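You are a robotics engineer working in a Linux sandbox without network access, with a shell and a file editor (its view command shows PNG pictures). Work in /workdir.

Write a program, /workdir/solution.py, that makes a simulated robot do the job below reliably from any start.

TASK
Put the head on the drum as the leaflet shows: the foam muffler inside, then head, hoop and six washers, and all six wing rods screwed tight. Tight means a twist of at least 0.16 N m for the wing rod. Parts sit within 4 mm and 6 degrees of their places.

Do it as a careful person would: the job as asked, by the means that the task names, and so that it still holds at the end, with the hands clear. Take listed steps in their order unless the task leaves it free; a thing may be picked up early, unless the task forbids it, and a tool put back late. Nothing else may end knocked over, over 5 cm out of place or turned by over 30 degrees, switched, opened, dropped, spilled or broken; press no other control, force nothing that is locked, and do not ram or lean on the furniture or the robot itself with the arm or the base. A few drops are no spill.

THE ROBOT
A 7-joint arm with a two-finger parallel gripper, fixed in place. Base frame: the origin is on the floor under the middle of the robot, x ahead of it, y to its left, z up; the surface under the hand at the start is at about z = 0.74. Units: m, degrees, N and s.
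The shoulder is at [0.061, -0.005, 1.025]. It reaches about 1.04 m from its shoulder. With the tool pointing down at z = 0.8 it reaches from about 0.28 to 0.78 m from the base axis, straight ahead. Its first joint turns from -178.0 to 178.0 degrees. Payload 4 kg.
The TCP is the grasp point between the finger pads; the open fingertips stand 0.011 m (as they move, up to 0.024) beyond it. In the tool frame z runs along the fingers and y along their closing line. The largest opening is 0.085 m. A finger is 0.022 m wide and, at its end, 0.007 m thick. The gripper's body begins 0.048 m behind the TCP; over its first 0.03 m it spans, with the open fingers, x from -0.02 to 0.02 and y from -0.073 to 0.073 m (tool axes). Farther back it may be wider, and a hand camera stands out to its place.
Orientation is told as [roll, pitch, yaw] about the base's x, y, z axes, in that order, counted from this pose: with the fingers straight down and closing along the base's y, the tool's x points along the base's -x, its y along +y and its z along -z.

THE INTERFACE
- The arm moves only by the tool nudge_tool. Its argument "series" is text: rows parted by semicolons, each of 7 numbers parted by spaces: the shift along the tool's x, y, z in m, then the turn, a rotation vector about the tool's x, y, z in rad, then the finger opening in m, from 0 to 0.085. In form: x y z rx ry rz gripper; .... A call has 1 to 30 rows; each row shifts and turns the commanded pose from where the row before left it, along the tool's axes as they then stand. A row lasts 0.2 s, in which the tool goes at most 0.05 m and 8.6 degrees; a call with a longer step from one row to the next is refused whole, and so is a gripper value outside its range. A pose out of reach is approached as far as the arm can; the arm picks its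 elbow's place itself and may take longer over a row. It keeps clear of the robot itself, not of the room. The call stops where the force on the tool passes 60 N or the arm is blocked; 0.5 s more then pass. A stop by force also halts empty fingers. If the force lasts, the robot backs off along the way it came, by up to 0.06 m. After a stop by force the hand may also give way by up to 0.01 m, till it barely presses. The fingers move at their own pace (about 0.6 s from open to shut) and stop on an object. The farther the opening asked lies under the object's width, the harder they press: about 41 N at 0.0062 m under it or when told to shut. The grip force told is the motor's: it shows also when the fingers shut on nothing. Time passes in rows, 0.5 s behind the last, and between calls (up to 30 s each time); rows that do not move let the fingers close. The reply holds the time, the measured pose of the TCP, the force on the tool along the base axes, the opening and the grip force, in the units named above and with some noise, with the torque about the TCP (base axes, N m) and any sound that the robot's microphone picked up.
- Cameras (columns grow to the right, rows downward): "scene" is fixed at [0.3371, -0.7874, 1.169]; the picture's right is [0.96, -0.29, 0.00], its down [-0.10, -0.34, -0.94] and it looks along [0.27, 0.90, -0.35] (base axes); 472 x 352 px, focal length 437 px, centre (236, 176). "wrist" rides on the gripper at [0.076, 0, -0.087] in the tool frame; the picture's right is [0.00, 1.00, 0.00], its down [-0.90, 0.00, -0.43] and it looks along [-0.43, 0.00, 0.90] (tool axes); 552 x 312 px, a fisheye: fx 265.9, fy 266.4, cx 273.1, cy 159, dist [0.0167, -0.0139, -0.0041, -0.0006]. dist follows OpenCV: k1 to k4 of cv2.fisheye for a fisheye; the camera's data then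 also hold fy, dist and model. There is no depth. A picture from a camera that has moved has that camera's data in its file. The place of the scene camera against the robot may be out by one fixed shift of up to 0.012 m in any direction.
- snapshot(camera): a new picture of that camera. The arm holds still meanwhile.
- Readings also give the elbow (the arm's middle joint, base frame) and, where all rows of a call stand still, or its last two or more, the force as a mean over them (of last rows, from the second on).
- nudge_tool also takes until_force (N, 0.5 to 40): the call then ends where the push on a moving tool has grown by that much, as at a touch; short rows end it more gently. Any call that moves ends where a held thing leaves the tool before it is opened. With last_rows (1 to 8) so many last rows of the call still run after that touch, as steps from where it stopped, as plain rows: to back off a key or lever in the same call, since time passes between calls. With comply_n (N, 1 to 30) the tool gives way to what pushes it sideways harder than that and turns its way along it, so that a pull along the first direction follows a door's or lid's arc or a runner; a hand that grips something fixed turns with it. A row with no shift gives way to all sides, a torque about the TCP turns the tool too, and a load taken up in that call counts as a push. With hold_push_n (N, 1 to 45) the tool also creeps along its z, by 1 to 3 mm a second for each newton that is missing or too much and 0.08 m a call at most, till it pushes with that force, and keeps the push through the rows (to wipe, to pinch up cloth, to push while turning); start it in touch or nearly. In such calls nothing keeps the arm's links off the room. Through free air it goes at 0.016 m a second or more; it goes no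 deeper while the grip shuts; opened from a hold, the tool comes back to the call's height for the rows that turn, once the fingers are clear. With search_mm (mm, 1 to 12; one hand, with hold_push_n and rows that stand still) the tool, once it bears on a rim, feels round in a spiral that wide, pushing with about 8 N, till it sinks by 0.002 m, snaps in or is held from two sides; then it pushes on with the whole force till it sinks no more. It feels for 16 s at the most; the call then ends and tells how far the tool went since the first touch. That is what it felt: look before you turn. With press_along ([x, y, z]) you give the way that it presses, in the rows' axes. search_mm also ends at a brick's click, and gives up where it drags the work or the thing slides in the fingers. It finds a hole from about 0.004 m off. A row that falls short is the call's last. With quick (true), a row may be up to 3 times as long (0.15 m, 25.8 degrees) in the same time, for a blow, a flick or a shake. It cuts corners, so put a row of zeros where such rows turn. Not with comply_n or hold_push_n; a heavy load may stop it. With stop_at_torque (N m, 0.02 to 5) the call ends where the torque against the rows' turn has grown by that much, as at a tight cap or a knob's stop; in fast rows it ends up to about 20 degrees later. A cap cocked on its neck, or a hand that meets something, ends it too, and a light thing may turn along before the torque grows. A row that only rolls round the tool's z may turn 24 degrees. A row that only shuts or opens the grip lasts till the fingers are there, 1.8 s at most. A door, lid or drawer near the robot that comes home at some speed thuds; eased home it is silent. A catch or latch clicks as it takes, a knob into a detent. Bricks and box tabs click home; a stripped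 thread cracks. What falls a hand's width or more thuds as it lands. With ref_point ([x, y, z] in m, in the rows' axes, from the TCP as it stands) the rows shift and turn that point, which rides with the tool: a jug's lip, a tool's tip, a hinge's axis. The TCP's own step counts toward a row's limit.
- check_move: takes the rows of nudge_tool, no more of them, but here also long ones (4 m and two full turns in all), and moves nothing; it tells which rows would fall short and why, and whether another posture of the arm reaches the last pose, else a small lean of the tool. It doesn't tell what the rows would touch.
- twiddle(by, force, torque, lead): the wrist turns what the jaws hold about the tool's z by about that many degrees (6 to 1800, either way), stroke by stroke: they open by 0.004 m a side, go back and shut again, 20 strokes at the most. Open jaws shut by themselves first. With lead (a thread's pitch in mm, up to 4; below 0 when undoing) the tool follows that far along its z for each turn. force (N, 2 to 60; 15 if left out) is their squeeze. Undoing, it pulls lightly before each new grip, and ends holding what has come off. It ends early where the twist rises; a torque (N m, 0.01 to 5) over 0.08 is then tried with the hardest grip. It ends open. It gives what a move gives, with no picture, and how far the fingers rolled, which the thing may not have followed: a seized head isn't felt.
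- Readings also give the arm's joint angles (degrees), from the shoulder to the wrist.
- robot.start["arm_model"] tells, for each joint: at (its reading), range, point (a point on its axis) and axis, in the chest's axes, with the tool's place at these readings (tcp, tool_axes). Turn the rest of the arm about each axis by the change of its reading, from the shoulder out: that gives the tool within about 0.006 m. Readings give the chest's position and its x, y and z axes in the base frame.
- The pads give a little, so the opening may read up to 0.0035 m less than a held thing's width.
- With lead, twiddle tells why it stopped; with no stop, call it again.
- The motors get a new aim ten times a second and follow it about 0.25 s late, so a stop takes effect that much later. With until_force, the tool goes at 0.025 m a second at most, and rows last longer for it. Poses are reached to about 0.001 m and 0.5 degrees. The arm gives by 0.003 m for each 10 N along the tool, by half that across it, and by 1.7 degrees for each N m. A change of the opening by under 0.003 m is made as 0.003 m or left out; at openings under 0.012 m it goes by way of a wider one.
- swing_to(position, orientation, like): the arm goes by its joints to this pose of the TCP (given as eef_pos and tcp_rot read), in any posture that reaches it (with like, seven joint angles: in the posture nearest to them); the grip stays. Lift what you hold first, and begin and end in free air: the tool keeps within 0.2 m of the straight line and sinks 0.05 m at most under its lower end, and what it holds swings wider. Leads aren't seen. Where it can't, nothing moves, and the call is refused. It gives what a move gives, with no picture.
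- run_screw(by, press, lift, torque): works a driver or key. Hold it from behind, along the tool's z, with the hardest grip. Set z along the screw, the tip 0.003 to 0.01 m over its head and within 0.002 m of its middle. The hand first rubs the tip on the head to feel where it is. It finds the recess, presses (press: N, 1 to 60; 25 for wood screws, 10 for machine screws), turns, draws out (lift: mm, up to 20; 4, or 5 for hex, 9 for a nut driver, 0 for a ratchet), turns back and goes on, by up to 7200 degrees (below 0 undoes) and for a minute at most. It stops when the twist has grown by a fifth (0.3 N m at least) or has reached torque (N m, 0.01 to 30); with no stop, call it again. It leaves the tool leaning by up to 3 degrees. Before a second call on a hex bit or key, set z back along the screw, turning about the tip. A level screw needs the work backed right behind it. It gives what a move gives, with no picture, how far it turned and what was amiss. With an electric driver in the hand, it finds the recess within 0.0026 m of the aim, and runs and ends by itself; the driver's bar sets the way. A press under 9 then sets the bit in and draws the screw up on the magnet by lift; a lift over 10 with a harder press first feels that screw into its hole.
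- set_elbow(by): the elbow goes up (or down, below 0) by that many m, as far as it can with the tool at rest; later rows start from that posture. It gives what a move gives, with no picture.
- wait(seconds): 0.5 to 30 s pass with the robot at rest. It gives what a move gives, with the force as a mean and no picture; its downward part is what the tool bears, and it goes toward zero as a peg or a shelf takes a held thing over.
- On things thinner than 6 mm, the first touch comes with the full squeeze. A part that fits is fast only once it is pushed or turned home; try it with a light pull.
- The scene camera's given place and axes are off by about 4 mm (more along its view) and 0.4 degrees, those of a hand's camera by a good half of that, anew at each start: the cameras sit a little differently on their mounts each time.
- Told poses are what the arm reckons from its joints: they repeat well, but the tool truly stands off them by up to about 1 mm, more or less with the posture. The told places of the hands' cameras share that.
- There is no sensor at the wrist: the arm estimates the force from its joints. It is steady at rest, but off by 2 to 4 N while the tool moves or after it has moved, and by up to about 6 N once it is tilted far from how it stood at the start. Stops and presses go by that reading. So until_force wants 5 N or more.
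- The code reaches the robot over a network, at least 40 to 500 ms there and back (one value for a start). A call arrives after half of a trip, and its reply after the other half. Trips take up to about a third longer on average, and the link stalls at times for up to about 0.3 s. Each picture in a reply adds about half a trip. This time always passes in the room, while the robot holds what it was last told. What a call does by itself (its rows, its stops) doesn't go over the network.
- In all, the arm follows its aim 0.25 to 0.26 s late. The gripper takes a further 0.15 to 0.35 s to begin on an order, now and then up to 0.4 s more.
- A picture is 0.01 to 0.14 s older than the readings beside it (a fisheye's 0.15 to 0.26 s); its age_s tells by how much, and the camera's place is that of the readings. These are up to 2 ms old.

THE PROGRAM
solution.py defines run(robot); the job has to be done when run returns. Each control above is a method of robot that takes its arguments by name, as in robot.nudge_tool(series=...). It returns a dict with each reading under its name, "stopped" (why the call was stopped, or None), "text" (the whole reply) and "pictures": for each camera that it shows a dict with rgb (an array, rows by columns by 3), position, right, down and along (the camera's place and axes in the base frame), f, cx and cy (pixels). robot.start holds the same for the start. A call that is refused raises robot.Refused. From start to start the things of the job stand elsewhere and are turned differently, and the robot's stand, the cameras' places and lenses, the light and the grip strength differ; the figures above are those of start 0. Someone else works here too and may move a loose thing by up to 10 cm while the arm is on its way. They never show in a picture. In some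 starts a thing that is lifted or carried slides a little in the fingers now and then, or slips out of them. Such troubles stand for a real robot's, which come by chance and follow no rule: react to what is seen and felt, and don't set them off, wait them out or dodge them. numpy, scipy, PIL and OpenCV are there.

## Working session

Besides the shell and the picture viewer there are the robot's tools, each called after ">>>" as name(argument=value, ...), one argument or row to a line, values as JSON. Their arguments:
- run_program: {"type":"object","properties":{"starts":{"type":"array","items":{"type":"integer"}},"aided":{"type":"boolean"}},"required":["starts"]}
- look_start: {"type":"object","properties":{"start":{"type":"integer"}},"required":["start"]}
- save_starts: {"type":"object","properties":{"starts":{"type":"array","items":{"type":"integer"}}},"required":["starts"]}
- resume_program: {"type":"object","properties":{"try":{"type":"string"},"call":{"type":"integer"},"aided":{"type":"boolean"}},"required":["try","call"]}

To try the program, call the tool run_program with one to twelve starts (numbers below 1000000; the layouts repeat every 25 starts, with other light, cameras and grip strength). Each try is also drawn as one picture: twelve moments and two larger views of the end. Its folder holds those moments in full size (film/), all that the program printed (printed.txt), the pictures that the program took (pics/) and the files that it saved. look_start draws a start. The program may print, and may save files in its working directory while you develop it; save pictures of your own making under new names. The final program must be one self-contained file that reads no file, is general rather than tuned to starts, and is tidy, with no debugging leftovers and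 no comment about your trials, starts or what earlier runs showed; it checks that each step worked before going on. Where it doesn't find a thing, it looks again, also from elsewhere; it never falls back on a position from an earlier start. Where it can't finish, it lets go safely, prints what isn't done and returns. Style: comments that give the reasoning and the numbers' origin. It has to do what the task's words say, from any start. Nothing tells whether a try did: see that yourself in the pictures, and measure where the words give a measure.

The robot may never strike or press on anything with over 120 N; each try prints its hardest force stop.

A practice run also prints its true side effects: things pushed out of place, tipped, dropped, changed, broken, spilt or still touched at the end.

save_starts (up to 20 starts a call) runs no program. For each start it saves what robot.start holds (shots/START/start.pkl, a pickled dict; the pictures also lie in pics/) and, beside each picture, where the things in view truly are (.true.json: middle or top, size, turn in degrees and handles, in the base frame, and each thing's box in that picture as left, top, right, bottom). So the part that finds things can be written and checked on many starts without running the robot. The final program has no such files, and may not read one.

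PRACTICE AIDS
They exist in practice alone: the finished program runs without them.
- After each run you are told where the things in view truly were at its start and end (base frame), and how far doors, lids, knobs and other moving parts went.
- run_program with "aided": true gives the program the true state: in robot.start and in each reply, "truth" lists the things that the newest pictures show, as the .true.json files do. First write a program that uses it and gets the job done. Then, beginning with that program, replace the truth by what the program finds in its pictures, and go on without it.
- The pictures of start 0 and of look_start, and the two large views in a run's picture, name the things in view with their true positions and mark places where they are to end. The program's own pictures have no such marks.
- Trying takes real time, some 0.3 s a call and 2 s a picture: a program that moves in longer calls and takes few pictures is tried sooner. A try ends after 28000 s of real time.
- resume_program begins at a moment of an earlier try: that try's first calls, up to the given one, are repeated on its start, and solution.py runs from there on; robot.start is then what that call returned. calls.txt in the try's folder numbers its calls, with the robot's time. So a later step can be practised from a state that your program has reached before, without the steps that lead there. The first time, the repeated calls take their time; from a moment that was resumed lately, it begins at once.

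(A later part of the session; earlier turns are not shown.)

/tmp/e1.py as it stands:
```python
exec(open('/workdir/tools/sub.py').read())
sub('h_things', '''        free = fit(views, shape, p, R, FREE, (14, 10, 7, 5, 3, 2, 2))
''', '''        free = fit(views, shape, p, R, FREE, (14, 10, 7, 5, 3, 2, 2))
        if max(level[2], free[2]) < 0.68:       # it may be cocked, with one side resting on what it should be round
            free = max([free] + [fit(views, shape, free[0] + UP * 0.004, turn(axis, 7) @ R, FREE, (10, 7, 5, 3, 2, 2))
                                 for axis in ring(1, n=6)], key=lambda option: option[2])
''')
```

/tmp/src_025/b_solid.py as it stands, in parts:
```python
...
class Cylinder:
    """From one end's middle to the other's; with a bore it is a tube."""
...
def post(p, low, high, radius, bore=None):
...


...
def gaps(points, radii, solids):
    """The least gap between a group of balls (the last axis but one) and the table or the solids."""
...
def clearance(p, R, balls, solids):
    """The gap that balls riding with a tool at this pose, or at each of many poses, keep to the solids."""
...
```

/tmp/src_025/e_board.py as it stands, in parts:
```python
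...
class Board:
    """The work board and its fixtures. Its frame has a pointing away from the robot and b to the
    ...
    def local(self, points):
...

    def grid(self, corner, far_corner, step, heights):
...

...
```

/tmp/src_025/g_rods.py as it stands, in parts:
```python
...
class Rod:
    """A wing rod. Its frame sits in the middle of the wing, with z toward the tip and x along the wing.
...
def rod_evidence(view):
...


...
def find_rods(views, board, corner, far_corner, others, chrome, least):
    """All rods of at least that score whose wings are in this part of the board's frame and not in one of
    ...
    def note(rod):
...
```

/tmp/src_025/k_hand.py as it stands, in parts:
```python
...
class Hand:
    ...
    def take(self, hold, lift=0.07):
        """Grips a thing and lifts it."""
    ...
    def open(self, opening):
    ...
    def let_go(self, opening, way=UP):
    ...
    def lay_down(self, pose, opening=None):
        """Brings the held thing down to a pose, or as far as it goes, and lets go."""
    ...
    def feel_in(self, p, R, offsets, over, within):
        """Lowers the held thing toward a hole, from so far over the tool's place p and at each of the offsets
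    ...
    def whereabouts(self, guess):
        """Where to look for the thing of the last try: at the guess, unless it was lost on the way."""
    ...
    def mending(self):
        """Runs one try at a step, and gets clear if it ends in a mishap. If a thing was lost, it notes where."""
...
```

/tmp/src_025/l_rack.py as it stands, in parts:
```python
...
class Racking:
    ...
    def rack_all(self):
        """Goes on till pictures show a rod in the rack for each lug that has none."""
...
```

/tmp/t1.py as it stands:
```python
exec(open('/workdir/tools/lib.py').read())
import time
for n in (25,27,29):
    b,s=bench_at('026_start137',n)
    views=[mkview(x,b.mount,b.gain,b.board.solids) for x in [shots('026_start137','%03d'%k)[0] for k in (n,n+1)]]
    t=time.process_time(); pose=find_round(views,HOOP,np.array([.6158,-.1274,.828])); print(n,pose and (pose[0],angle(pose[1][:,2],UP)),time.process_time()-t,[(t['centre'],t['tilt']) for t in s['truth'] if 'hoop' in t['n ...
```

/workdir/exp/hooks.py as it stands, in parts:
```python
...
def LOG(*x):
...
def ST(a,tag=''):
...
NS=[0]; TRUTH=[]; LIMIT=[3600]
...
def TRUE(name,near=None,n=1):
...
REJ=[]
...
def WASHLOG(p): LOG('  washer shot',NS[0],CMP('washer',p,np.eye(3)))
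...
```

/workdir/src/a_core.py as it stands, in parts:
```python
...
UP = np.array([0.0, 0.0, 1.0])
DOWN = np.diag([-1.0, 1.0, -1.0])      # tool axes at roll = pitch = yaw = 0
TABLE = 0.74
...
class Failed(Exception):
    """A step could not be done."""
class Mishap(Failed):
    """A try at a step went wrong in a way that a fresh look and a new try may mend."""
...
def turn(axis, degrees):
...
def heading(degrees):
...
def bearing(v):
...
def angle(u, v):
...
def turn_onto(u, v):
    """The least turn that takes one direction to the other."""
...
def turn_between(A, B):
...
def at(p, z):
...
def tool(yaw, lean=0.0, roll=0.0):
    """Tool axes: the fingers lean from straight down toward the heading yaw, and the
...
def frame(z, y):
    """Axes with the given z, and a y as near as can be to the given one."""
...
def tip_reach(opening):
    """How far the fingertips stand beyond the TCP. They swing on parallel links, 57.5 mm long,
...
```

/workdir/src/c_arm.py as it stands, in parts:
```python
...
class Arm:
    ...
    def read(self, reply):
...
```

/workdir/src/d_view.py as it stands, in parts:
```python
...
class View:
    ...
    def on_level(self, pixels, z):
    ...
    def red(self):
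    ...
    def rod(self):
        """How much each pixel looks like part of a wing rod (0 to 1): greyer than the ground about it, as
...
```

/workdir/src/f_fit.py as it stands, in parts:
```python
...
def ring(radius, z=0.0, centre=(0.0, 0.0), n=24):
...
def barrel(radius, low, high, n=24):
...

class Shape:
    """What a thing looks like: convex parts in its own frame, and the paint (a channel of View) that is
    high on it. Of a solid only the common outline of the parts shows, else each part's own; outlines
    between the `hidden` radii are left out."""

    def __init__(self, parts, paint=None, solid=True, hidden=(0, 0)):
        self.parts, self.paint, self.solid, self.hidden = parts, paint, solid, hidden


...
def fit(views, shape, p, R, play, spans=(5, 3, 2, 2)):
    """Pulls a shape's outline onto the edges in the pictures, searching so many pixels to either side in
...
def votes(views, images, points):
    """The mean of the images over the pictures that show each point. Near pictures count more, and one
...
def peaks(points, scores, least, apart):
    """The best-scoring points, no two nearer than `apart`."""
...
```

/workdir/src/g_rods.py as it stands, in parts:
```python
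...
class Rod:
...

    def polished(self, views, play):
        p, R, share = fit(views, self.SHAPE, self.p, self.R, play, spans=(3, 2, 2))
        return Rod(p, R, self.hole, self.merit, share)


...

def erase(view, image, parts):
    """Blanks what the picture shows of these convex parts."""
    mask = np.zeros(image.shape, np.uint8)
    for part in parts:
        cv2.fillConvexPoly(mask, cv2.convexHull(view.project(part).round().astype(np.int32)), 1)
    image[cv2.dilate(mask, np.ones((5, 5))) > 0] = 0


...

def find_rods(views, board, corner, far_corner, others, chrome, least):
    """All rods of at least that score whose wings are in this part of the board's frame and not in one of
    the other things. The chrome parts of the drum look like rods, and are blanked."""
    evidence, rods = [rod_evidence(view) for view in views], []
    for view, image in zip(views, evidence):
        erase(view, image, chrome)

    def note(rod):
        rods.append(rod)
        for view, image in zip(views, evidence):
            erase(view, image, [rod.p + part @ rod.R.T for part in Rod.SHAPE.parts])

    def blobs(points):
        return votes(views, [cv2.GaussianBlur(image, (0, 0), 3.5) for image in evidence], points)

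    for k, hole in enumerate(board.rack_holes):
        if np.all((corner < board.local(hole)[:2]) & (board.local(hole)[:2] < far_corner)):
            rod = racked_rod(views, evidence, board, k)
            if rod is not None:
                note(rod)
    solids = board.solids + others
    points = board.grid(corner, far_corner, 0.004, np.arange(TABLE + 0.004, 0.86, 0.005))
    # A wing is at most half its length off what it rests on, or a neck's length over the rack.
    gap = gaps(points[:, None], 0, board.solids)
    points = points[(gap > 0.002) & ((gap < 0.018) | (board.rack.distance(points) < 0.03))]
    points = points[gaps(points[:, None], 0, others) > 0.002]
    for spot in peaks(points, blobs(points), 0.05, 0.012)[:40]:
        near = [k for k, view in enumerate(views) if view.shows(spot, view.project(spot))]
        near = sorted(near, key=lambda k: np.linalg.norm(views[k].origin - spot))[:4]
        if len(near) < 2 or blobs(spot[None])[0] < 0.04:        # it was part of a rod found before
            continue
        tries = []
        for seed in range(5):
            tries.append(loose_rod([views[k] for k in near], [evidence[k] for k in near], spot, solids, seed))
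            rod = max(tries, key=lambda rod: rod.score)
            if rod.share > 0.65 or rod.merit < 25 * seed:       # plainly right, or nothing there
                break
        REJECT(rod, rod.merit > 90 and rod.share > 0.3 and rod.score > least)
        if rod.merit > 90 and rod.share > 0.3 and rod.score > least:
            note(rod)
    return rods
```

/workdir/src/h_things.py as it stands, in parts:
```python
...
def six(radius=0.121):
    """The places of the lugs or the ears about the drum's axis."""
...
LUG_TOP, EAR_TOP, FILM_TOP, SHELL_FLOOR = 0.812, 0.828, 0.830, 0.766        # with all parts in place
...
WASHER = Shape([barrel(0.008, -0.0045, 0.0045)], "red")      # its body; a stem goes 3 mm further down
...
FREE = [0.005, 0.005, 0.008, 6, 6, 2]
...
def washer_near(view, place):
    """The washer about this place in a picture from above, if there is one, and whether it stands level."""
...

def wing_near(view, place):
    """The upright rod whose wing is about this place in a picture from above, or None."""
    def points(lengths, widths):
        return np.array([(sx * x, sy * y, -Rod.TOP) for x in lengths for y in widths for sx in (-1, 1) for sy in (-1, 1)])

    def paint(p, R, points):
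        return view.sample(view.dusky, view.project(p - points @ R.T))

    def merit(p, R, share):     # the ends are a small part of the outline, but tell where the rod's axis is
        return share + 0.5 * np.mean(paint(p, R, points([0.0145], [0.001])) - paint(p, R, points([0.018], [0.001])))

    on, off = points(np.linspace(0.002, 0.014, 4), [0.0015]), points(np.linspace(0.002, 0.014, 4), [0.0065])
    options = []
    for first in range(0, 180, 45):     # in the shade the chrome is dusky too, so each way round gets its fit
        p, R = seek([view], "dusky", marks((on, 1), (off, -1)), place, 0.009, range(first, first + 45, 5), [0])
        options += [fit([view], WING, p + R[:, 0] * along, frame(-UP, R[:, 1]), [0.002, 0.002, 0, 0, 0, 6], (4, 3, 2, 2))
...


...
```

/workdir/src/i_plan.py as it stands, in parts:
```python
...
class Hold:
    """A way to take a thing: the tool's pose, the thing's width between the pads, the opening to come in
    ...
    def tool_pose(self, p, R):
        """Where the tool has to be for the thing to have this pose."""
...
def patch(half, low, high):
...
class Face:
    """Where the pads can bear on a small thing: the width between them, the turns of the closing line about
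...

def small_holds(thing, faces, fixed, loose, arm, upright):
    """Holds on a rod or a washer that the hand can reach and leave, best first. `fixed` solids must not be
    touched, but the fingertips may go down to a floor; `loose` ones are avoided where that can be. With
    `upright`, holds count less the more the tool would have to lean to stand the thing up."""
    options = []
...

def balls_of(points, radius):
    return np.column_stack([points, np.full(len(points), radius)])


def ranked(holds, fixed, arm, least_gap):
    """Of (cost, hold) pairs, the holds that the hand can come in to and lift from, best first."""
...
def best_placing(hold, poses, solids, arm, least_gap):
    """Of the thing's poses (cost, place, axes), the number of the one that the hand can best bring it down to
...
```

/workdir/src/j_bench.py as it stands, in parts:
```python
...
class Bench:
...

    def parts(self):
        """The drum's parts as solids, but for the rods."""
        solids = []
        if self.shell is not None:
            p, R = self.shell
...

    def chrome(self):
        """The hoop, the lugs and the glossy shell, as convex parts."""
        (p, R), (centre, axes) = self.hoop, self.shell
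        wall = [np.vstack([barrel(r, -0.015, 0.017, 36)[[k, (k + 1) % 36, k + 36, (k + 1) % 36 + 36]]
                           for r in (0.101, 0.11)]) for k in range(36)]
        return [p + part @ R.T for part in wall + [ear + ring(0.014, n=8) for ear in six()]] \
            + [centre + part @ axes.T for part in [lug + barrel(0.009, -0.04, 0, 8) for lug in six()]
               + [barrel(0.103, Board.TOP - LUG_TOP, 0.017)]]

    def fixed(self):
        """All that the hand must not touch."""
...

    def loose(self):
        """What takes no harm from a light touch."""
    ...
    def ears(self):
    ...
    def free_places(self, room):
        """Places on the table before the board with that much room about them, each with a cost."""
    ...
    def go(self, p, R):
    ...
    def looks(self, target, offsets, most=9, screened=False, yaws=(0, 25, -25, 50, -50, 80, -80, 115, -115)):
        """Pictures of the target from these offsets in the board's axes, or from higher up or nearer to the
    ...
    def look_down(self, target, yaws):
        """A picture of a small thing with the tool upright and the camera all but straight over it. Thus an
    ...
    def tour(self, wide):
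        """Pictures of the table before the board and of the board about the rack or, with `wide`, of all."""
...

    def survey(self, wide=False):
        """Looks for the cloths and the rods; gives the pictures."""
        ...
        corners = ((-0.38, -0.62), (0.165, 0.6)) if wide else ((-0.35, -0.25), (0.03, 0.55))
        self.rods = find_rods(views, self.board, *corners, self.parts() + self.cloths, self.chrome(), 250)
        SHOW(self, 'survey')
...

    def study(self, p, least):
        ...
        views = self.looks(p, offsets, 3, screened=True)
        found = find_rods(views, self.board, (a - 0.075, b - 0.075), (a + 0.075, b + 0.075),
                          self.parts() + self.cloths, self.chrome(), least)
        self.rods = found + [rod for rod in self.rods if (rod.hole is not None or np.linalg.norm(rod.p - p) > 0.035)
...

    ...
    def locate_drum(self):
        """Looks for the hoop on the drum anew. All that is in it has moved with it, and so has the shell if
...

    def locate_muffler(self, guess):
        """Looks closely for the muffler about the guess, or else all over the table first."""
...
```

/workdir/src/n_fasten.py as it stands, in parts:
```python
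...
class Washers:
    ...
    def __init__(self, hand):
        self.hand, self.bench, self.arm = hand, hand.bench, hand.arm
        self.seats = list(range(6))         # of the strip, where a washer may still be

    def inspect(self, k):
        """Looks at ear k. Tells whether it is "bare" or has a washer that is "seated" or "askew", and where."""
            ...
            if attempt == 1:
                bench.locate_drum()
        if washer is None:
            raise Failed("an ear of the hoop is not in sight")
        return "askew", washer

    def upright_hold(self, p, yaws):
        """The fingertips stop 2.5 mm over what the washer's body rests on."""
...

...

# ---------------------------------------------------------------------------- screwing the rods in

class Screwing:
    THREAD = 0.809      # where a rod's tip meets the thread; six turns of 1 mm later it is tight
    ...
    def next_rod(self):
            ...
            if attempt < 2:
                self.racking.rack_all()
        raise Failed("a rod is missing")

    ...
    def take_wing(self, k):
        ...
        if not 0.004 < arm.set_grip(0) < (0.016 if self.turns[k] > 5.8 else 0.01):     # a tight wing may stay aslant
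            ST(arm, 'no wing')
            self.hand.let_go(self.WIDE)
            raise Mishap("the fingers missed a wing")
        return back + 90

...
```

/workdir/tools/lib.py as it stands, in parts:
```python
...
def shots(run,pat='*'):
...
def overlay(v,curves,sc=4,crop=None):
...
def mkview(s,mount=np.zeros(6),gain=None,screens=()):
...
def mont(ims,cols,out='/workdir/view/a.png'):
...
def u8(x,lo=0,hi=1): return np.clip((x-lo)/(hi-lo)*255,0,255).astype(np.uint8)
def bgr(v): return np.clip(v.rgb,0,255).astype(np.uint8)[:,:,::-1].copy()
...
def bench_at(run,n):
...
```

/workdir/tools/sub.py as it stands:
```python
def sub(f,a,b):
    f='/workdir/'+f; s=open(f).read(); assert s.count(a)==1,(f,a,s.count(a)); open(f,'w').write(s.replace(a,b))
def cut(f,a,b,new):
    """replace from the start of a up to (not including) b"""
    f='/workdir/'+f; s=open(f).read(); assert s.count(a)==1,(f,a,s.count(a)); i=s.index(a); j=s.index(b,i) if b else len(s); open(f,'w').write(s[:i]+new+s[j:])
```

```bash
cd /workdir && sed -i "s#sub('h_things'#sub('src/h_things.py'#" /tmp/e1.py && python3 /tmp/e1.py && python3 /tmp/t1.py
```

```text
   round 0.25 0.73 [ 0.6159 -0.1329  0.834 ] tilt 7.7
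25 (array([ 0.6159, -0.1329,  0.834 ]), 7.728119660493053) 0.37523542200000004 [([0.615, -0.134, 0.834], 8)]
   round 0.31 0.47 [ 0.6139 -0.1306  0.8275] tilt 4.5
   round 0.31 0.47 [ 0.6139 -0.1306  0.8275] tilt 4.5
   round 0.32 0.77 [ 0.6161 -0.1332  0.8342] tilt 7.8
27 (array([ 0.6161, -0.1332,  0.8342]), 7.805556390624425) 17.994977594999998 [([0.615, -0.134, 0.834], 8)]
   round 0.28 0.76 [ 0.6161 -0.133   0.8342] tilt 7.7
29 (array([ 0.6161, -0.133 ,  0.8342]), 7.71870748676573) 0.32524113599999893 [([0.615, -0.134, 0.834], 8)]
```

```bash
cd /workdir && python3 - <<'E'
exec(open('/workdir/tools/sub.py').read())
sub('src/h_things.py', '''[fit(views, shape, free[0] + UP * 0.004, turn(axis, 7) @ R, FREE, (10, 7, 5, 3, 2, 2))
                                 for axis in ring(1, n=6)], key''','''[fit(views, shape, free[0] + UP * 0.005, turn(axis, 5) @ free[1], FREE, (10, 7, 5, 3, 2, 2))
                                 for axis in ring(1, n=6)], key''')
E
python3 /tmp/t1.py; cat > /tmp/w2.py <<'E'
exec(open('/workdir/tools/lib.py').read())
ims=[]
for n,p in ((88,[0.628, 0.121, 0.837]),(100,[0.628, 0.153, 0.843])):
    for k in range(1,5):
        s=shots('024_start128','%03d'%(n+k))[0]; v=mkview(s,s['mount'],s['gain']); ims.append(bgr(v)[:, 100:450])
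        value=v.smooth.max(2); dent = cv2.morphologyEx(v.log[..., 1], cv2.MORPH_BLACKHAT, np.ones((29, 29)))
        ims.append(u8(dent,0,1.2)[:,100:450])
mont(ims,4)
E
python3 /tmp/w2.py
```

```text
   round 0.25 0.73 [ 0.6159 -0.1329  0.834 ] tilt 7.7
25 (array([ 0.6159, -0.1329,  0.834 ]), 7.73890037412342) 0.31575406699999997 [([0.615, -0.134, 0.834], 8)]
   round 0.31 0.78 [ 0.6161 -0.1333  0.8342] tilt 7.9
27 (array([ 0.6161, -0.1333,  0.8342]), 7.850202067110927) 0.30806742399999987 [([0.615, -0.134, 0.834], 8)]
   round 0.28 0.76 [ 0.6161 -0.133   0.8342] tilt 7.7
29 (array([ 0.6161, -0.133 ,  0.8342]), 7.73413403207172) 0.2999720349999999 [([0.615, -0.134, 0.834], 8)]
```

View /workdir/view/a.png

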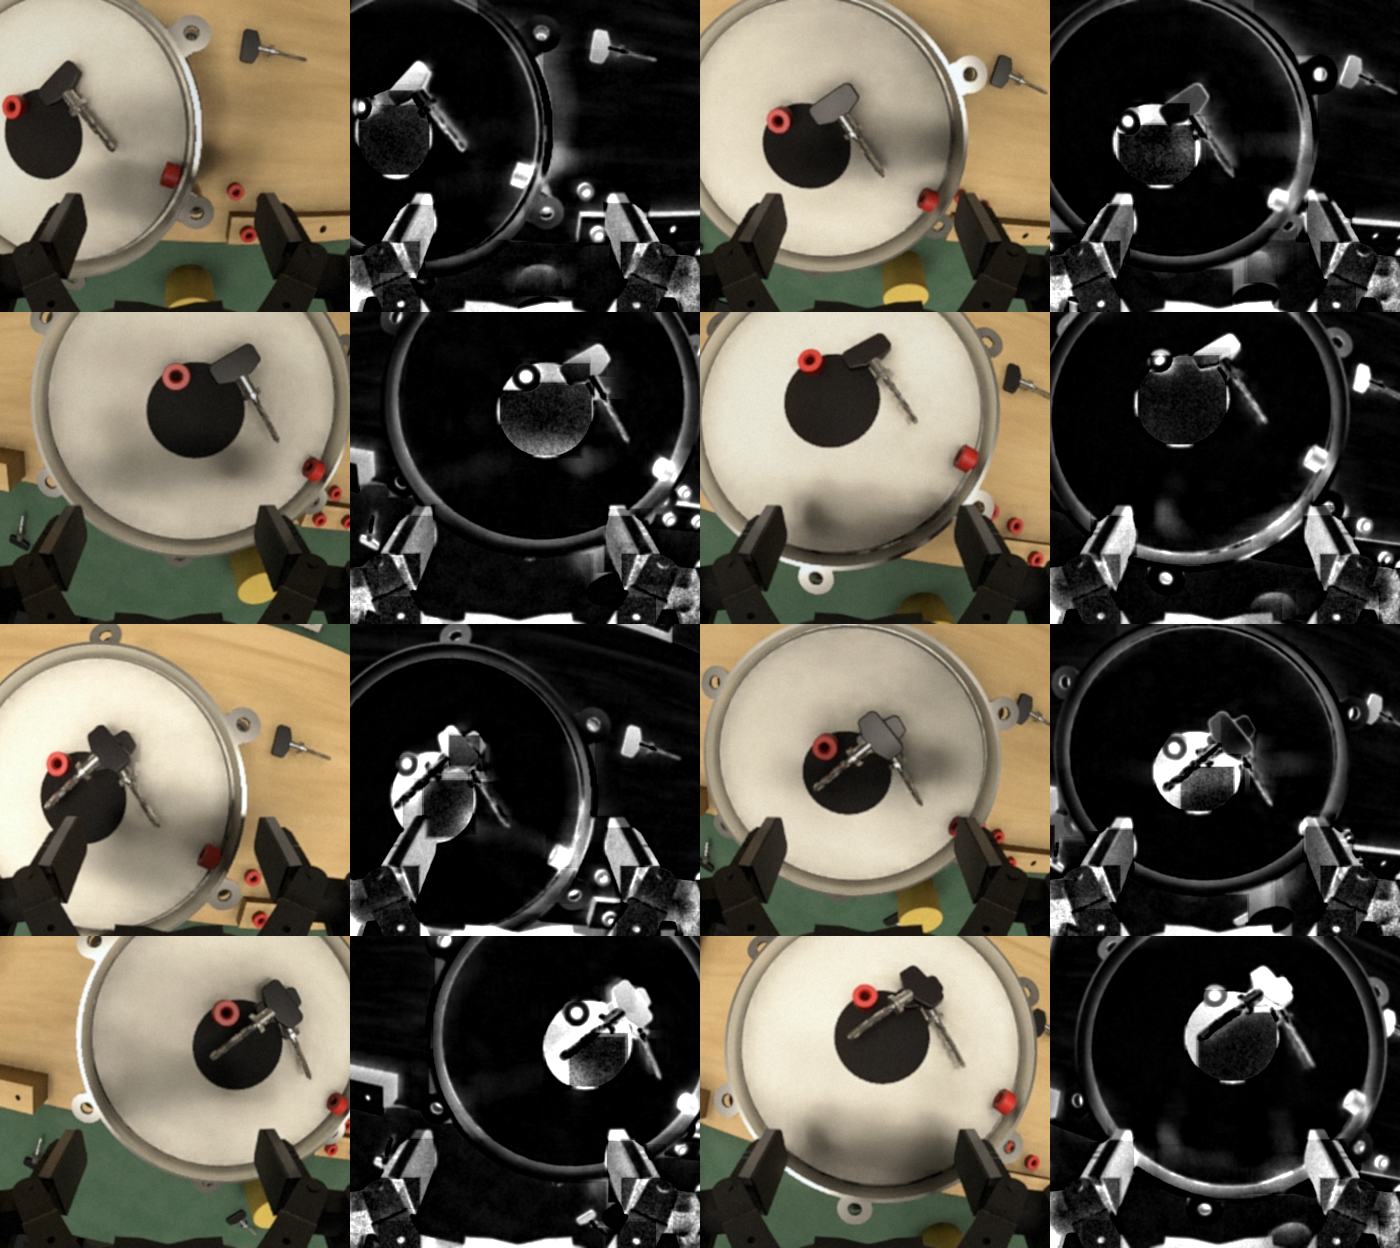

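```bash
cd /workdir && cat > /tmp/e2.py <<'E'
exec(open('/workdir/tools/sub.py').read())
# ---- rods on the film
sub('src/g_rods.py','''def erase(view, image, parts):''','''def film_evidence(view, centre):
    """The like for the top of the drum, where a rod is darker than the film and lighter than its black dot."""
    pixels = np.dstack(np.meshgrid(np.arange(view.width), np.arange(view.height)))
    radius, log = np.linalg.norm(view.on_level(pixels, centre[2]) - centre, axis=-1), view.log[..., 1]
    film, dot = (radius > 0.035) & (radius < 0.097) & (view.free > 0), (radius < 0.029) & (view.free > 0)
    odd = np.where(dot, log - np.median(log[dot] if dot.any() else 0), cv2.dilate(log * film, np.ones((25, 25))) - log)
    return np.float32(np.clip((odd - 0.2) / 0.3, 0, 1) - 0.4) * (film | dot) * (view.red < 0.2)


def erase(view, image, parts):''')
cut('src/g_rods.py','def find_rods(','    def note(rod):','''def find_rods(views, evidence, board, corner, far_corner, floors, others, least):
    """All rods of at least that score whose wings are in this part of the board's frame, on the table or
    one of the floors, and not in one of the other things."""
    rods = []

''')
sub('src/g_rods.py','''    solids = board.solids + others
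''','')
sub('src/g_rods.py','''gap = gaps(points[:, None], 0, board.solids)''','''gap = gaps(points[:, None], 0, floors)''')
sub('src/g_rods.py','''[evidence[k] for k in near], spot, solids, seed))''','''[evidence[k] for k in near], spot, floors + others, seed))''')
sub('src/g_rods.py','''            erase(view, image, [rod.p + part @ rod.R.T for part in Rod.SHAPE.parts])''','''            erase(view, image, rod.parts())''')
sub('src/g_rods.py','''    def polished(self, views, play):''','''    def parts(self):
        return [self.p + part @ self.R.T for part in self.SHAPE.parts]

    def polished(self, views, play):''')
cut('src/j_bench.py','    def chrome(self):','    def fixed(self):','''    def chrome(self):
        """What looks like a loose rod but is none, as convex parts: the hoop, the lugs and the rods in them."""
        (p, R), (centre, axes) = self.hoop, self.shell
        wall = [np.vstack([barrel(r, -0.015, 0.017, 36)[[k, (k + 1) % 36, k + 36, (k + 1) % 36 + 36]]
                           for r in (0.101, 0.11)]) for k in range(36)]
        return ([p + part @ R.T for part in wall + [ear + ring(0.014, n=8) for ear in six()]]
                + [centre + (lug + barrel(0.009, -0.04, 0, 8)) @ axes.T for lug in six()]
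                + [part for rod in self.screwed.values() for part in rod.parts()])

''')
sub('src/j_bench.py','''    def survey(self, wide=False):''','''    def rods_in(self, views, corner, far_corner, least):
        """The rods that the pictures show in this part of the board's frame, the top of the drum included."""
        evidence, headed = [rod_evidence(view) for view in views], self.head[0][2] > LUG_TOP
        for view, image in zip(views, evidence):
            erase(view, image, [at(self.shell[0], 0) + barrel(0.103, Board.TOP, FILM_TOP)])     # it is glossy
            if headed:
                image += film_evidence(view, self.head[0])
            erase(view, image, self.chrome())
        floors = self.board.solids + [post(self.head[0], Board.TOP, FILM_TOP, 0.08)] * headed
        return find_rods(views, evidence, self.board, corner, far_corner, floors, self.parts() + self.cloths, least)

    def survey(self, wide=False):''')
sub('src/j_bench.py','''find_rods(views, self.board, *corners, self.parts() + self.cloths, self.chrome(), 250)''','''self.rods_in(views, *corners, 250)''')
sub('src/j_bench.py','''find_rods(views, self.board, (a - 0.075, b - 0.075), (a + 0.075, b + 0.075),
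                          self.parts() + self.cloths, self.chrome(), least)''','''self.rods_in(views, (a - 0.075, b - 0.075), (a + 0.075, b + 0.075), least)''')
sub('src/j_bench.py','''headed = [rod_evidence(view) for view in views], self.head[0][2] > LUG_TOP''','''headed = [rod_evidence(view) for view in views], bool(self.head[0][2] > LUG_TOP)''')

# ---- stray washers
sub('src/h_things.py','''def wing_near(view, place):''','''class Washer:
    """A washer that lies about. Its frame sits in the middle of its body, with z toward the stem."""
    SHAPE = Shape(WASHER.parts + [barrel(0.0038, 0.0045, 0.0075)], "red")
    BALLS = balls_of(np.vstack([barrel(0.007, -0.0035, 0.0035, 12), ring(0.0028, 0.0065, n=6)]), 0.001)
    hole = None

    def __init__(self, p, R):
        self.p, self.R, self.axis = p, R, R[:, 2]


def washer_spots(views, points, solids):
    """Those of the points, a washer's radius or so over a floor, at which the pictures agree to show red."""
    gap = gaps(points[:, None], 0, solids)
    points = points[(gap > 0.002) & (gap < 0.013)]
    images = [cv2.GaussianBlur(np.float32(view.red > 0.25), (0, 0), 5) for view in views]
    return peaks(points, votes(views, images, points), 0.25, 0.014)


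def stray_washer(views, spot, solids, holes):
    """The washer at a spot, or None. Standing, it has the same outline either way up; it is upside down if
    there is no room for the stem under it."""
    p, R, share = max((fit(views, Washer.SHAPE, spot, frame(axis, [0.6, 0.7, 0.1]), [0.003] * 3 + [15] * 3,
                           (8, 5, 3, 2, 2)) for axis in [-UP, *ring(1, n=12)]), key=lambda option: option[2])
    LOG('      stray', p, R[:, 2].round(2), 'share %.2f gap %.4f' % (share, clearance(p, R, Washer.BALLS, solids)))
    if R[2, 2] < -0.95 and clearance(p, R, Washer.BALLS, solids) < -0.0015 \\
            and np.linalg.norm((holes - p)[:, :2], axis=1).min() > 0.003:
        R = R @ DOWN
    return Washer(p, R) if share > 0.5 else None


def wing_near(view, place):''')
sub('src/i_plan.py','''def balls_of(points, radius):
    return np.column_stack([points, np.full(len(points), radius)])


''','')
sub('src/f_fit.py','''class Shape:''','''def balls_of(points, radius):
    return np.column_stack([points, np.full(len(points), radius)])


class Shape:''')
sub('src/i_plan.py','''

def small_holds(''','''# A washer can be taken by its round side, or from its top to its stem.
ROUND_SIDE = Face(0.016, range(0, 360, 15), patch(0.002, -0.004, 0.0045), 32)
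HEIGHT = Face(0.012, [90, 270], patch(0.003, -0.003, 0.003), 36, origin=(0, 0, 0.0015), axes=turn([1, 0, 0], 90))


def small_holds(''')
sub('src/j_bench.py','''    def locate_muffler(self, guess):''','''    def locate_washer(self, guess, known):
        """Looks closely for a washer about the guess, or else all over the table first; but for none of
        those at the known places."""
        solids = self.board.solids + self.parts()
        holes = np.vstack([self.board.washer_seats, self.ears()])

        def spots(views, corner, far_corner):
            points = self.board.grid(corner, far_corner, 0.005, np.arange(TABLE + 0.004, 0.86, 0.004))
            return [spot for spot in washer_spots(views, points, solids)
                    if all(np.linalg.norm(spot - p) > 0.011 for p in known)]

        def places():
            yield from [] if guess is None else [guess]
            yield from spots(self.tour(wide=True), (-0.38, -0.62), (0.165, 0.6))[:4]

        for place in places():
            for _ in range(2):
                middle = self.board.local(place)[:2]
                views = self.looks(place, [(0, -0.08, 0.14), (-0.08, 0, 0.14), (0, 0.08, 0.14), (0.08, 0, 0.14)], 3)
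                spot = min(spots(views, middle - 0.12, middle + 0.12), key=lambda p: np.linalg.norm(p - place), default=None)
                if spot is not None and np.linalg.norm(spot - place) > 0.03:
                    place = spot
                    continue
                washer = None if spot is None else stray_washer(views, spot, solids, holes)
                if washer is not None:
                    STRAY(self, washer)
                    return washer
                break
        raise Failed("a washer is missing")

    def locate_muffler(self, guess):''')
cut('src/n_fasten.py','    def upright_hold(self, p, yaws):','\n\n# ---------------------------------------------------------------------------- screwing','''    def upright_hold(self, p):
        """A hold from straight above, if can be with the tool turned as it is. The fingertips stop 2.5 mm over
        what the washer's body rests on."""
        tcp, balls = p + UP * (tip_reach(0.016) - 0.002), np.array([[0, 0, 0, 0.011]])
        for yaws in ([bearing(-self.arm.aim_R[:, 0])], bearing(p) + 180 + np.arange(-90, 91, 30)):
            holds = [(0, Hold(tcp, tool(yaw), 0.016, 0.03, UP, p, tool(yaw), balls, 0.012, 0.0025)) for yaw in yaws]
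            for hold in ranked(holds, self.bench.solids(), self.arm, 0.0):
                return hold
        return None

    def turn_stray(self, washer):
        """Stands a stray washer on free table or, if no hold allows that, lays it there; tells where."""
        bench, arm = self.bench, self.arm
        places = sorted(bench.free_places(0.05), key=lambda place: place[0] + 30 * np.linalg.norm(place[1] - washer.p))
        holds = list(islice(small_holds(washer, (ROUND_SIDE, HEIGHT), bench.fixed(), bench.loose(), arm, True), 10))
        for standing, hold in product((True, False), holds):
            across = np.cross(hold.R[:, 1], UP)
            # The corner of a leaning pad may reach lower than the washer, which then has a little way to fall.
            poses = [(cost + 3000 * fall, at(p, TABLE + 0.008 + fall), turn(UP, yaw) @ turn_onto(washer.axis, axis) @ washer.R)
                     for axis in ([-UP] if standing else [across, -across, at(washer.axis, 0) + 1e-6])
                     for (cost, p), yaw, fall in product(places[:3], range(0, 360, 30), (0, 0.003, 0.006, 0.009))]
            k = best_placing(hold, poses, bench.solids(), arm, 0.0)
            if k is not None:
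                LOG('PLAN washer', standing, hold.width, 'lean %.0f' % angle(hold.R[:, 2], -UP), poses[k][1])
                self.hand.take(hold)
                self.hand.lay_down(poses[k][1:])
                return poses[k][1]
        raise Failed("a washer can't be got at")

    def take_stray(self, guess):
        """Takes a washer that has left its place, after standing it on its stem if need be."""
        bench = self.bench
        known = [*bench.washers.values()] + [at(bench.board.washer_seats[k], self.ON_STRIP) for k in self.seats]
        for _ in range(5):
            washer = bench.locate_washer(guess, known)
            hold = angle(washer.axis, -UP) < 8 and self.upright_hold(washer.p)
            if hold:
                return self.hand.take(hold, lift=0.05)
            guess = self.turn_stray(washer)
        raise Mishap("a washer doesn't stay on its stem")

    def take_next(self):
        """Takes the next washer from the strip or, when that is empty, from where one was lost."""
        bench = self.bench
        while self.seats:
            seat = at(bench.board.washer_seats[self.seats.pop(0)], self.ON_STRIP)
            p, level = washer_near(bench.look_down(seat, bearing(seat) + 180 + np.arange(-90, 91, 30)), seat)
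            if p is not None:
                WASHLOG(p)
                self.strays.append(p)       # till it sits in an ear
                hold = level and self.upright_hold(p)
                return self.hand.take(hold, lift=0.05) if hold else self.take_stray(p)
        self.take_stray(self.strays[-1] if self.strays else None)

    def put_in(self, ear, R):
        """Feels the held washer's stem, 3 mm long, into the ear's hole, which leaves it under 1 mm of play."""
        p, R = self.hand.hold.tool_pose(ear - 0.0005 * UP, R)
        self.bench.go(p + UP * 0.02, R)
        if not self.hand.feel_in(p, R, [np.zeros(3), *ring(0.0012, n=5), *ring(0.0024, n=8)], 0.007, 0.0022):
            raise Mishap("a washer didn't go into its ear")
        self.hand.let_go(0.026)

    def seat(self, k):
        """Sees to it that a washer sits in ear k, and notes just where."""
        bench = self.bench
        for _ in range(8):
            with self.hand.mending():
                bench.washers.pop(k, None)
                state, p = self.inspect(k)
                if state == "seated":
                    bench.washers[k] = p
                    return
                ear = p if state == "bare" else at(bench.ears()[k], self.ON_EAR)
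                outward = bearing(ear - bench.hoop[0])
                R = min((tool(outward), tool(outward + 180)), key=lambda R: turn_between(R, self.arm.aim_R))
                if state == "askew":
                    self.take_stray(p)
                else:
                    self.take_next()
                self.put_in(ear, R)
        raise Failed("a washer doesn't sit in its ear")
''')
E
python3 /tmp/e2.py && grep -n "strays" src/*.py
```

```text
src/c_arm.py:167:        """Goes to over a pose by the joints, in legs so short that the tool strays and sinks less than swing_to
src/n_fasten.py:83:                self.strays.append(p)       # till it sits in an ear
src/n_fasten.py:86:        self.take_stray(self.strays[-1] if self.strays else None)
```

```bash
cd /workdir && cat > /tmp/e3.py <<'E'
exec(open('/workdir/tools/sub.py').read())
f='src/n_fasten.py'
sub(f,'''                self.strays.append(p)       # till it sits in an ear
''','')
sub(f,'''        self.take_stray(self.strays[-1] if self.strays else None)''','''        self.take_stray(self.lost_at)''')
sub(f,'''                self.put_in(ear, R)
''','''                self.put_in(ear, R)
                continue
            self.seats, self.lost_at = list(range(6)), self.hand.whereabouts(self.lost_at)      # put back, or lost
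''')
sub(f,'''        self.seats = list(range(6))         # of the strip, where a washer may still be
''','''        self.seats = list(range(6))         # of the strip, where a washer may still be
        self.lost_at = None
''')
sub(f,'''                self.racking.rack_all()
''','''                bench.locate_drum()
                self.racking.rack_all()
''')
sub(f,'''            ST(arm, 'no wing')
            self.hand.let_go(self.WIDE)
''','''            ST(arm, 'no wing')
            self.hand.let_go(self.WIDE)
''')
E
python3 /tmp/e3.py; cat >> exp/hooks.py <<'E'
def STRAY(b,w):
    t=TRUE('washer',w.p,3); LOG('  stray shot',NS[0],b.board.local(w.p),'tilt %.0f'%angle(w.axis,-UP),t and ('true',((t['centre']-w.p-.0015*w.axis)*1000).round(1),t['tilt']))
E
cat > /tmp/w3.py <<'E'
exec(open('/workdir/tools/lib.py').read())
import time
cases=[('024_start128',51,[0.545, -0.032, 0.76]),('024_start128',59,[0.591, 0.062, 0.838]),('024_start128',67,[0.632, 0.171, 0.836]),('024_start128',75,[0.555,0,.76]),('024_start133',53,[0.599, -0.329, 0.762]),('024_start133',61,[0.618, -0.34, 0.76]),('024_start133',69,[0.659, -0.113, 0.836])]
for run,n,p in cases:
    b,s=bench_at(run,n+1); views=[mkview(shots(run,'%03d'%(n+k))[0],b.mount,b.gain,b.board.solids) for k in (1,2,3)]
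    solids=b.board.solids+b.parts(); m=b.board.local(np.array(p))[:2]; t=time.process_time()
    sp=washer_spots(views,b.board.grid(m-.12,m+.12,.005,np.arange(TABLE + 0.004, 0.86, 0.004)),solids)
    spot=min(sp,key=lambda q:np.linalg.norm(q-p)); w=stray_washer(views,spot,solids,np.vstack([b.board.washer_seats,b.ears()]))
    tr=[x for x in s['truth'] if 'washer' in x['name']]
    print(run,n,len(sp),len(tr),'spot err',((spot-p)*1000).round(1),w and ('err',((w.p+.0015*w.axis-p)*1000).round(1),round(angle(w.axis,-UP))),'%.1fs'%(time.process_time()-t))
    if w and angle(w.axis,-UP)>8:
        class H: 
            bench=b; arm=b.arm
            def take(s,h): print('    take',h.width,angle(h.R[:,2],-UP),h.inner_p)
            def lay_down(s,p): print('    lay',p[0],p[1][:,2])
        t=time.process_time()
        try: Washers(H()).turn_stray(w)
        except Failed as e: print('   ',e)
        print('    %.1fs'%(time.process_time()-t))
w=Washer(b.board.place(-.09,-.1,.7585),np.eye(3)); Washers(H()).turn_stray(w)
for n,p in ((88,[0.628, 0.121, 0.837]),(100,[0.628, 0.153, 0.843]),(82,[0.689, -0.027, 0.761])):
    run='024_start128'; b,s=bench_at(run,n+1); 
    scr=b.board.solids+[post(b.shell[0], Board.TOP, 0.829, 0.1015),Cylinder(b.head[0] - 0.013 * b.head[1][:, 2], b.head[0], 0.107)]
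    views=[mkview(shots(run,'%03d'%(n+k))[0],b.mount,b.gain,scr) for k in (1,2,3)]
    m=b.board.local(np.array(p))[:2]; REJ.clear(); rods=b.rods_in(views,tuple(m-.075),tuple(m+.075),300)
    print(n,[(t['centre'],t['tilt']) for t in s['truth'] if 'rod' in t['name']])
    for r in rods+REJ: print('   ',r in rods,r.p+r.axis*.0255,round(angle(r.axis,-UP)),round(r.merit),round(r.share,2))
E
python3 /tmp/w3.py
```

```text
      stray [ 0.5442 -0.0331  0.7614] [ 0.03  0.06 -1.  ] share 0.89 gap -0.0003
024_start128 51 5 6 spot err [0. 0. 4.] ('err', array([-0.8, -1. , -0.1]), 4) 0.6s
      stray [0.5906 0.0619 0.8379] [ 0.36  0.93 -0.06] share 0.78 gap -0.0003
024_start128 59 8 6 spot err [0. 0. 2.] ('err', array([ 0.2,  1.3, -0.2]), 87) 0.6s
PLAN washer True 0.016 lean 44 [0.3877 0.2248 0.757 ]
    take 0.016 43.88417080851285 [-0.008  -0.      0.0224]
    lay [0.3877 0.2248 0.757 ] [-0.  0. -1.]
    3.1s
      stray [0.6313 0.1702 0.8379] [ 0.04 -0.02 -1.  ] share 0.90 gap 0.0003
024_start128 67 10 6 spot err [0. 0. 4.] ('err', array([-0.6, -0.8,  0.4]), 3) 0.6s
      stray [ 0.5543 -0.0004  0.7616] [ 0.04  0.02 -1.  ] share 0.75 gap 0.0000
024_start128 75 23 6 spot err [0. 0. 4.] ('err', array([-0.6, -0.4,  0.1]), 3) 0.5s
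      stray [ 0.5994 -0.3297  0.762 ] [-1.    0.06 -0.01] share 0.89 gap -0.0000
024_start133 53 5 6 spot err [0. 0. 2.] ('err', array([-1.1, -0.6, -0. ]), 89) 0.5s
PLAN washer True 0.016 lean 17 [ 0.4371 -0.3154  0.757 ]
    take 0.016 16.839732286392827 [-0.      0.      0.0224]
    lay [ 0.4371 -0.3154  0.757 ] [ 0. -0. -1.]
    2.7s
      stray [ 0.617  -0.3401  0.7617] [-0.02 -0.14 -0.99] share 0.89 gap -0.0002
024_start133 61 5 6 spot err [0. 0. 4.] ('err', array([-1.1, -0.3,  0.2]), 8) 0.5s
PLAN washer True 0.016 lean 8 [ 0.437  -0.3954  0.754 ]
    take 0.016 8.404363035833594 [-0.     -0.      0.0184]
    lay [ 0.437  -0.3954  0.754 ] [-0.  0. -1.]
    4.9s
      stray [ 0.6583 -0.1139  0.8378] [-0.01 -0.04 -1.  ] share 0.96 gap 0.0002
024_start133 69 3 6 spot err [0. 0. 4.] ('err', array([-0.8, -0.9,  0.3]), 2) 0.5s
PLAN washer False 0.016 lean 30 [ 0.4372 -0.2354  0.757 ]
    take 0.016 29.999999999999993 [-0.004   0.      0.0234]
    lay [ 0.4372 -0.2354  0.757 ] [ 0.577  -0.5777  0.5774]
88 [([0.516, 0.429, 0.79], 0), ([0.689, -0.027, 0.761], 96), ([0.517, 0.475, 0.79], 0), ([0.412, 0.339, 0.747], 96), ([0.477, 0.586, 0.747], 96), ([0.628, 0.121, 0.837], 96)]
    True [0.6278 0.1195 0.8363] 93 338 0.6
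100 [([0.343, 0.028, 0.747], 96), ([0.689, -0.027, 0.761], 96), ([0.628, 0.153, 0.843], 91), ([0.412, 0.339, 0.747], 96), ([0.477, 0.586, 0.747], 96), ([0.628, 0.12, 0.837], 96)]
    True [0.6272 0.1532 0.8417] 90 300 0.59
    True [0.6268 0.1173 0.8389] 89 155 0.36
82 [([0.516, 0.429, 0.79], 0), ([0.689, -0.027, 0.761], 96), ([0.517, 0.475, 0.79], 0), ([0.412, 0.339, 0.747], 96), ([0.477, 0.586, 0.747], 96), ([0.516, 0.382, 0.79], 0)]
    True [ 0.6885 -0.0283  0.7609] 98 387 0.67
```

```bash
cd /workdir && cat > /tmp/e4.py <<'E'
exec(open('/workdir/tools/sub.py').read())
f='src/n_fasten.py'
sub(f,'at(washer.axis, 0) + 1e-6])','heading(bearing(washer.axis))])')
sub(f,'cost + 3000 * fall','cost + 7000 * fall')
sub(f,'angle(washer.axis, -UP) < 8 and','angle(washer.axis, -UP) < 15 and')
E
python3 /tmp/e4.py; cat > /tmp/w4.py <<'E'
exec(open('/workdir/tools/lib.py').read())
run,n,p='024_start128',75,[0.555,0,.76]
b,s=bench_at(run,n+1); views=[mkview(shots(run,'%03d'%(n+k))[0],b.mount,b.gain,b.board.solids) for k in (1,2,3)]
solids=b.board.solids+b.parts(); m=b.board.local(np.array(p))[:2]
sp=washer_spots(views,b.board.grid(m-.12,m+.12,.005,np.arange(TABLE + 0.004, 0.86, 0.004)),solids)
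ims=[]
for v in views: ims+=[overlay(v,[np.array(sp)],1),u8(v.red,0,.45)]
mont(ims,2)
for q in sp: print(q,end=''); stray_washer(views,q,solids,np.zeros((1,3)))
E
python3 /tmp/w4.py | cut -c1-130
```

```text
[0.5851 0.065  0.848 ]      stray [0.585  0.0638 0.8469] [-0.11 -0.99 -0.11] share 0.34 gap 0.0033
[0.5901 0.06   0.832 ]      stray [0.5938 0.0588 0.8329] [-0.19 -0.97 -0.14] share 0.52 gap -0.0055
[ 0.515 -0.015  0.776]      stray [ 0.5151 -0.0158  0.775 ] [ 0.09 -0.02 -1.  ] share 0.88 gap -0.0027
[0.61   0.0449 0.812 ]      stray [0.611  0.0438 0.8143] [-0.99  0.12 -0.06] share 0.34 gap -0.0027
[ 0.5149 -0.06    0.776 ]      stray [ 0.5157 -0.0608  0.7751] [-0.07  0.09 -0.99] share 0.94 gap -0.0027
[0.615  0.0449 0.796 ]      stray [0.6151 0.0457 0.7959] [-0.19 -0.98 -0.05] share 0.40 gap -0.0002
[0.6051 0.0549 0.832 ]      stray [0.6018 0.0542 0.8283] [ 0.21 -0.97  0.1 ] share 0.34 gap -0.0075
[ 0.545 -0.035  0.764]      stray [ 0.5449 -0.0329  0.7626] [ 0.51 -0.85  0.15] share 0.64 gap 0.0002
[0.625  0.0399 0.808 ]      stray [0.6218 0.0396 0.8051] [-0.17 -0.99 -0.  ] share 0.35 gap 0.0036
[0.55  0.04  0.836]      stray [0.5512 0.0396 0.8355] [ 0.99  0.04 -0.16] share 0.48 gap -0.0009
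[0.625  0.0399 0.784 ]      stray [0.6227 0.041  0.783 ] [-0.18 -0.98 -0.03] share 0.36 gap 0.0047
[0.635  0.0299 0.764 ]      stray [0.6342 0.0328 0.7627] [-0.06 -0.99 -0.08] share 0.24 gap 0.0005
[0.555 0.    0.764]      stray [ 0.5543 -0.0004  0.7616] [ 0.04  0.02 -1.  ] share 0.75 gap 0.0000
[0.535 0.04  0.832]      stray [0.5371 0.0397 0.8363] [-0.19  0.04 -0.98] share 0.35 gap 0.0036
[0.625  0.0199 0.764 ]      stray [0.6283 0.0204 0.7655] [-0.84  0.55 -0.03] share 0.18 gap 0.0034
[0.645  0.0199 0.764 ]      stray [0.6447 0.0205 0.7635] [-0.9   0.43  0.  ] share 0.11 gap 0.0016
[0.66   0.0149 0.764 ]      stray [0.66   0.0147 0.7642] [ 0.9  -0.43  0.08] share 0.17 gap 0.0020
[0.635  0.0099 0.764 ]      stray [0.6375 0.0106 0.7651] [-0.08 -0.99 -0.08] share 0.16 gap 0.0029
[0.65   0.0049 0.764 ]      stray [0.6502 0.0059 0.7634] [-0.49 -0.87 -0.  ] share 0.08 gap 0.0014
[ 0.665  -0.0001  0.756 ]      stray [ 0.6645 -0.0012  0.7563] [ 0.   -1.   -0.05] share 0.21 gap -0.0057
[0.595 0.045 0.816]      stray [0.5955 0.0492 0.8171] [ 0.49  0.86 -0.11] share 0.23 gap -0.0070
[0.55  0.03  0.824]      stray [0.5483 0.0289 0.8224] [ 0.98  0.01 -0.18] share 0.32 gap -0.0021
[0.625  0.0399 0.768 ]      stray [0.6257 0.0372 0.7696] [ 0.   -0.99  0.12] share 0.24 gap 0.0073
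```

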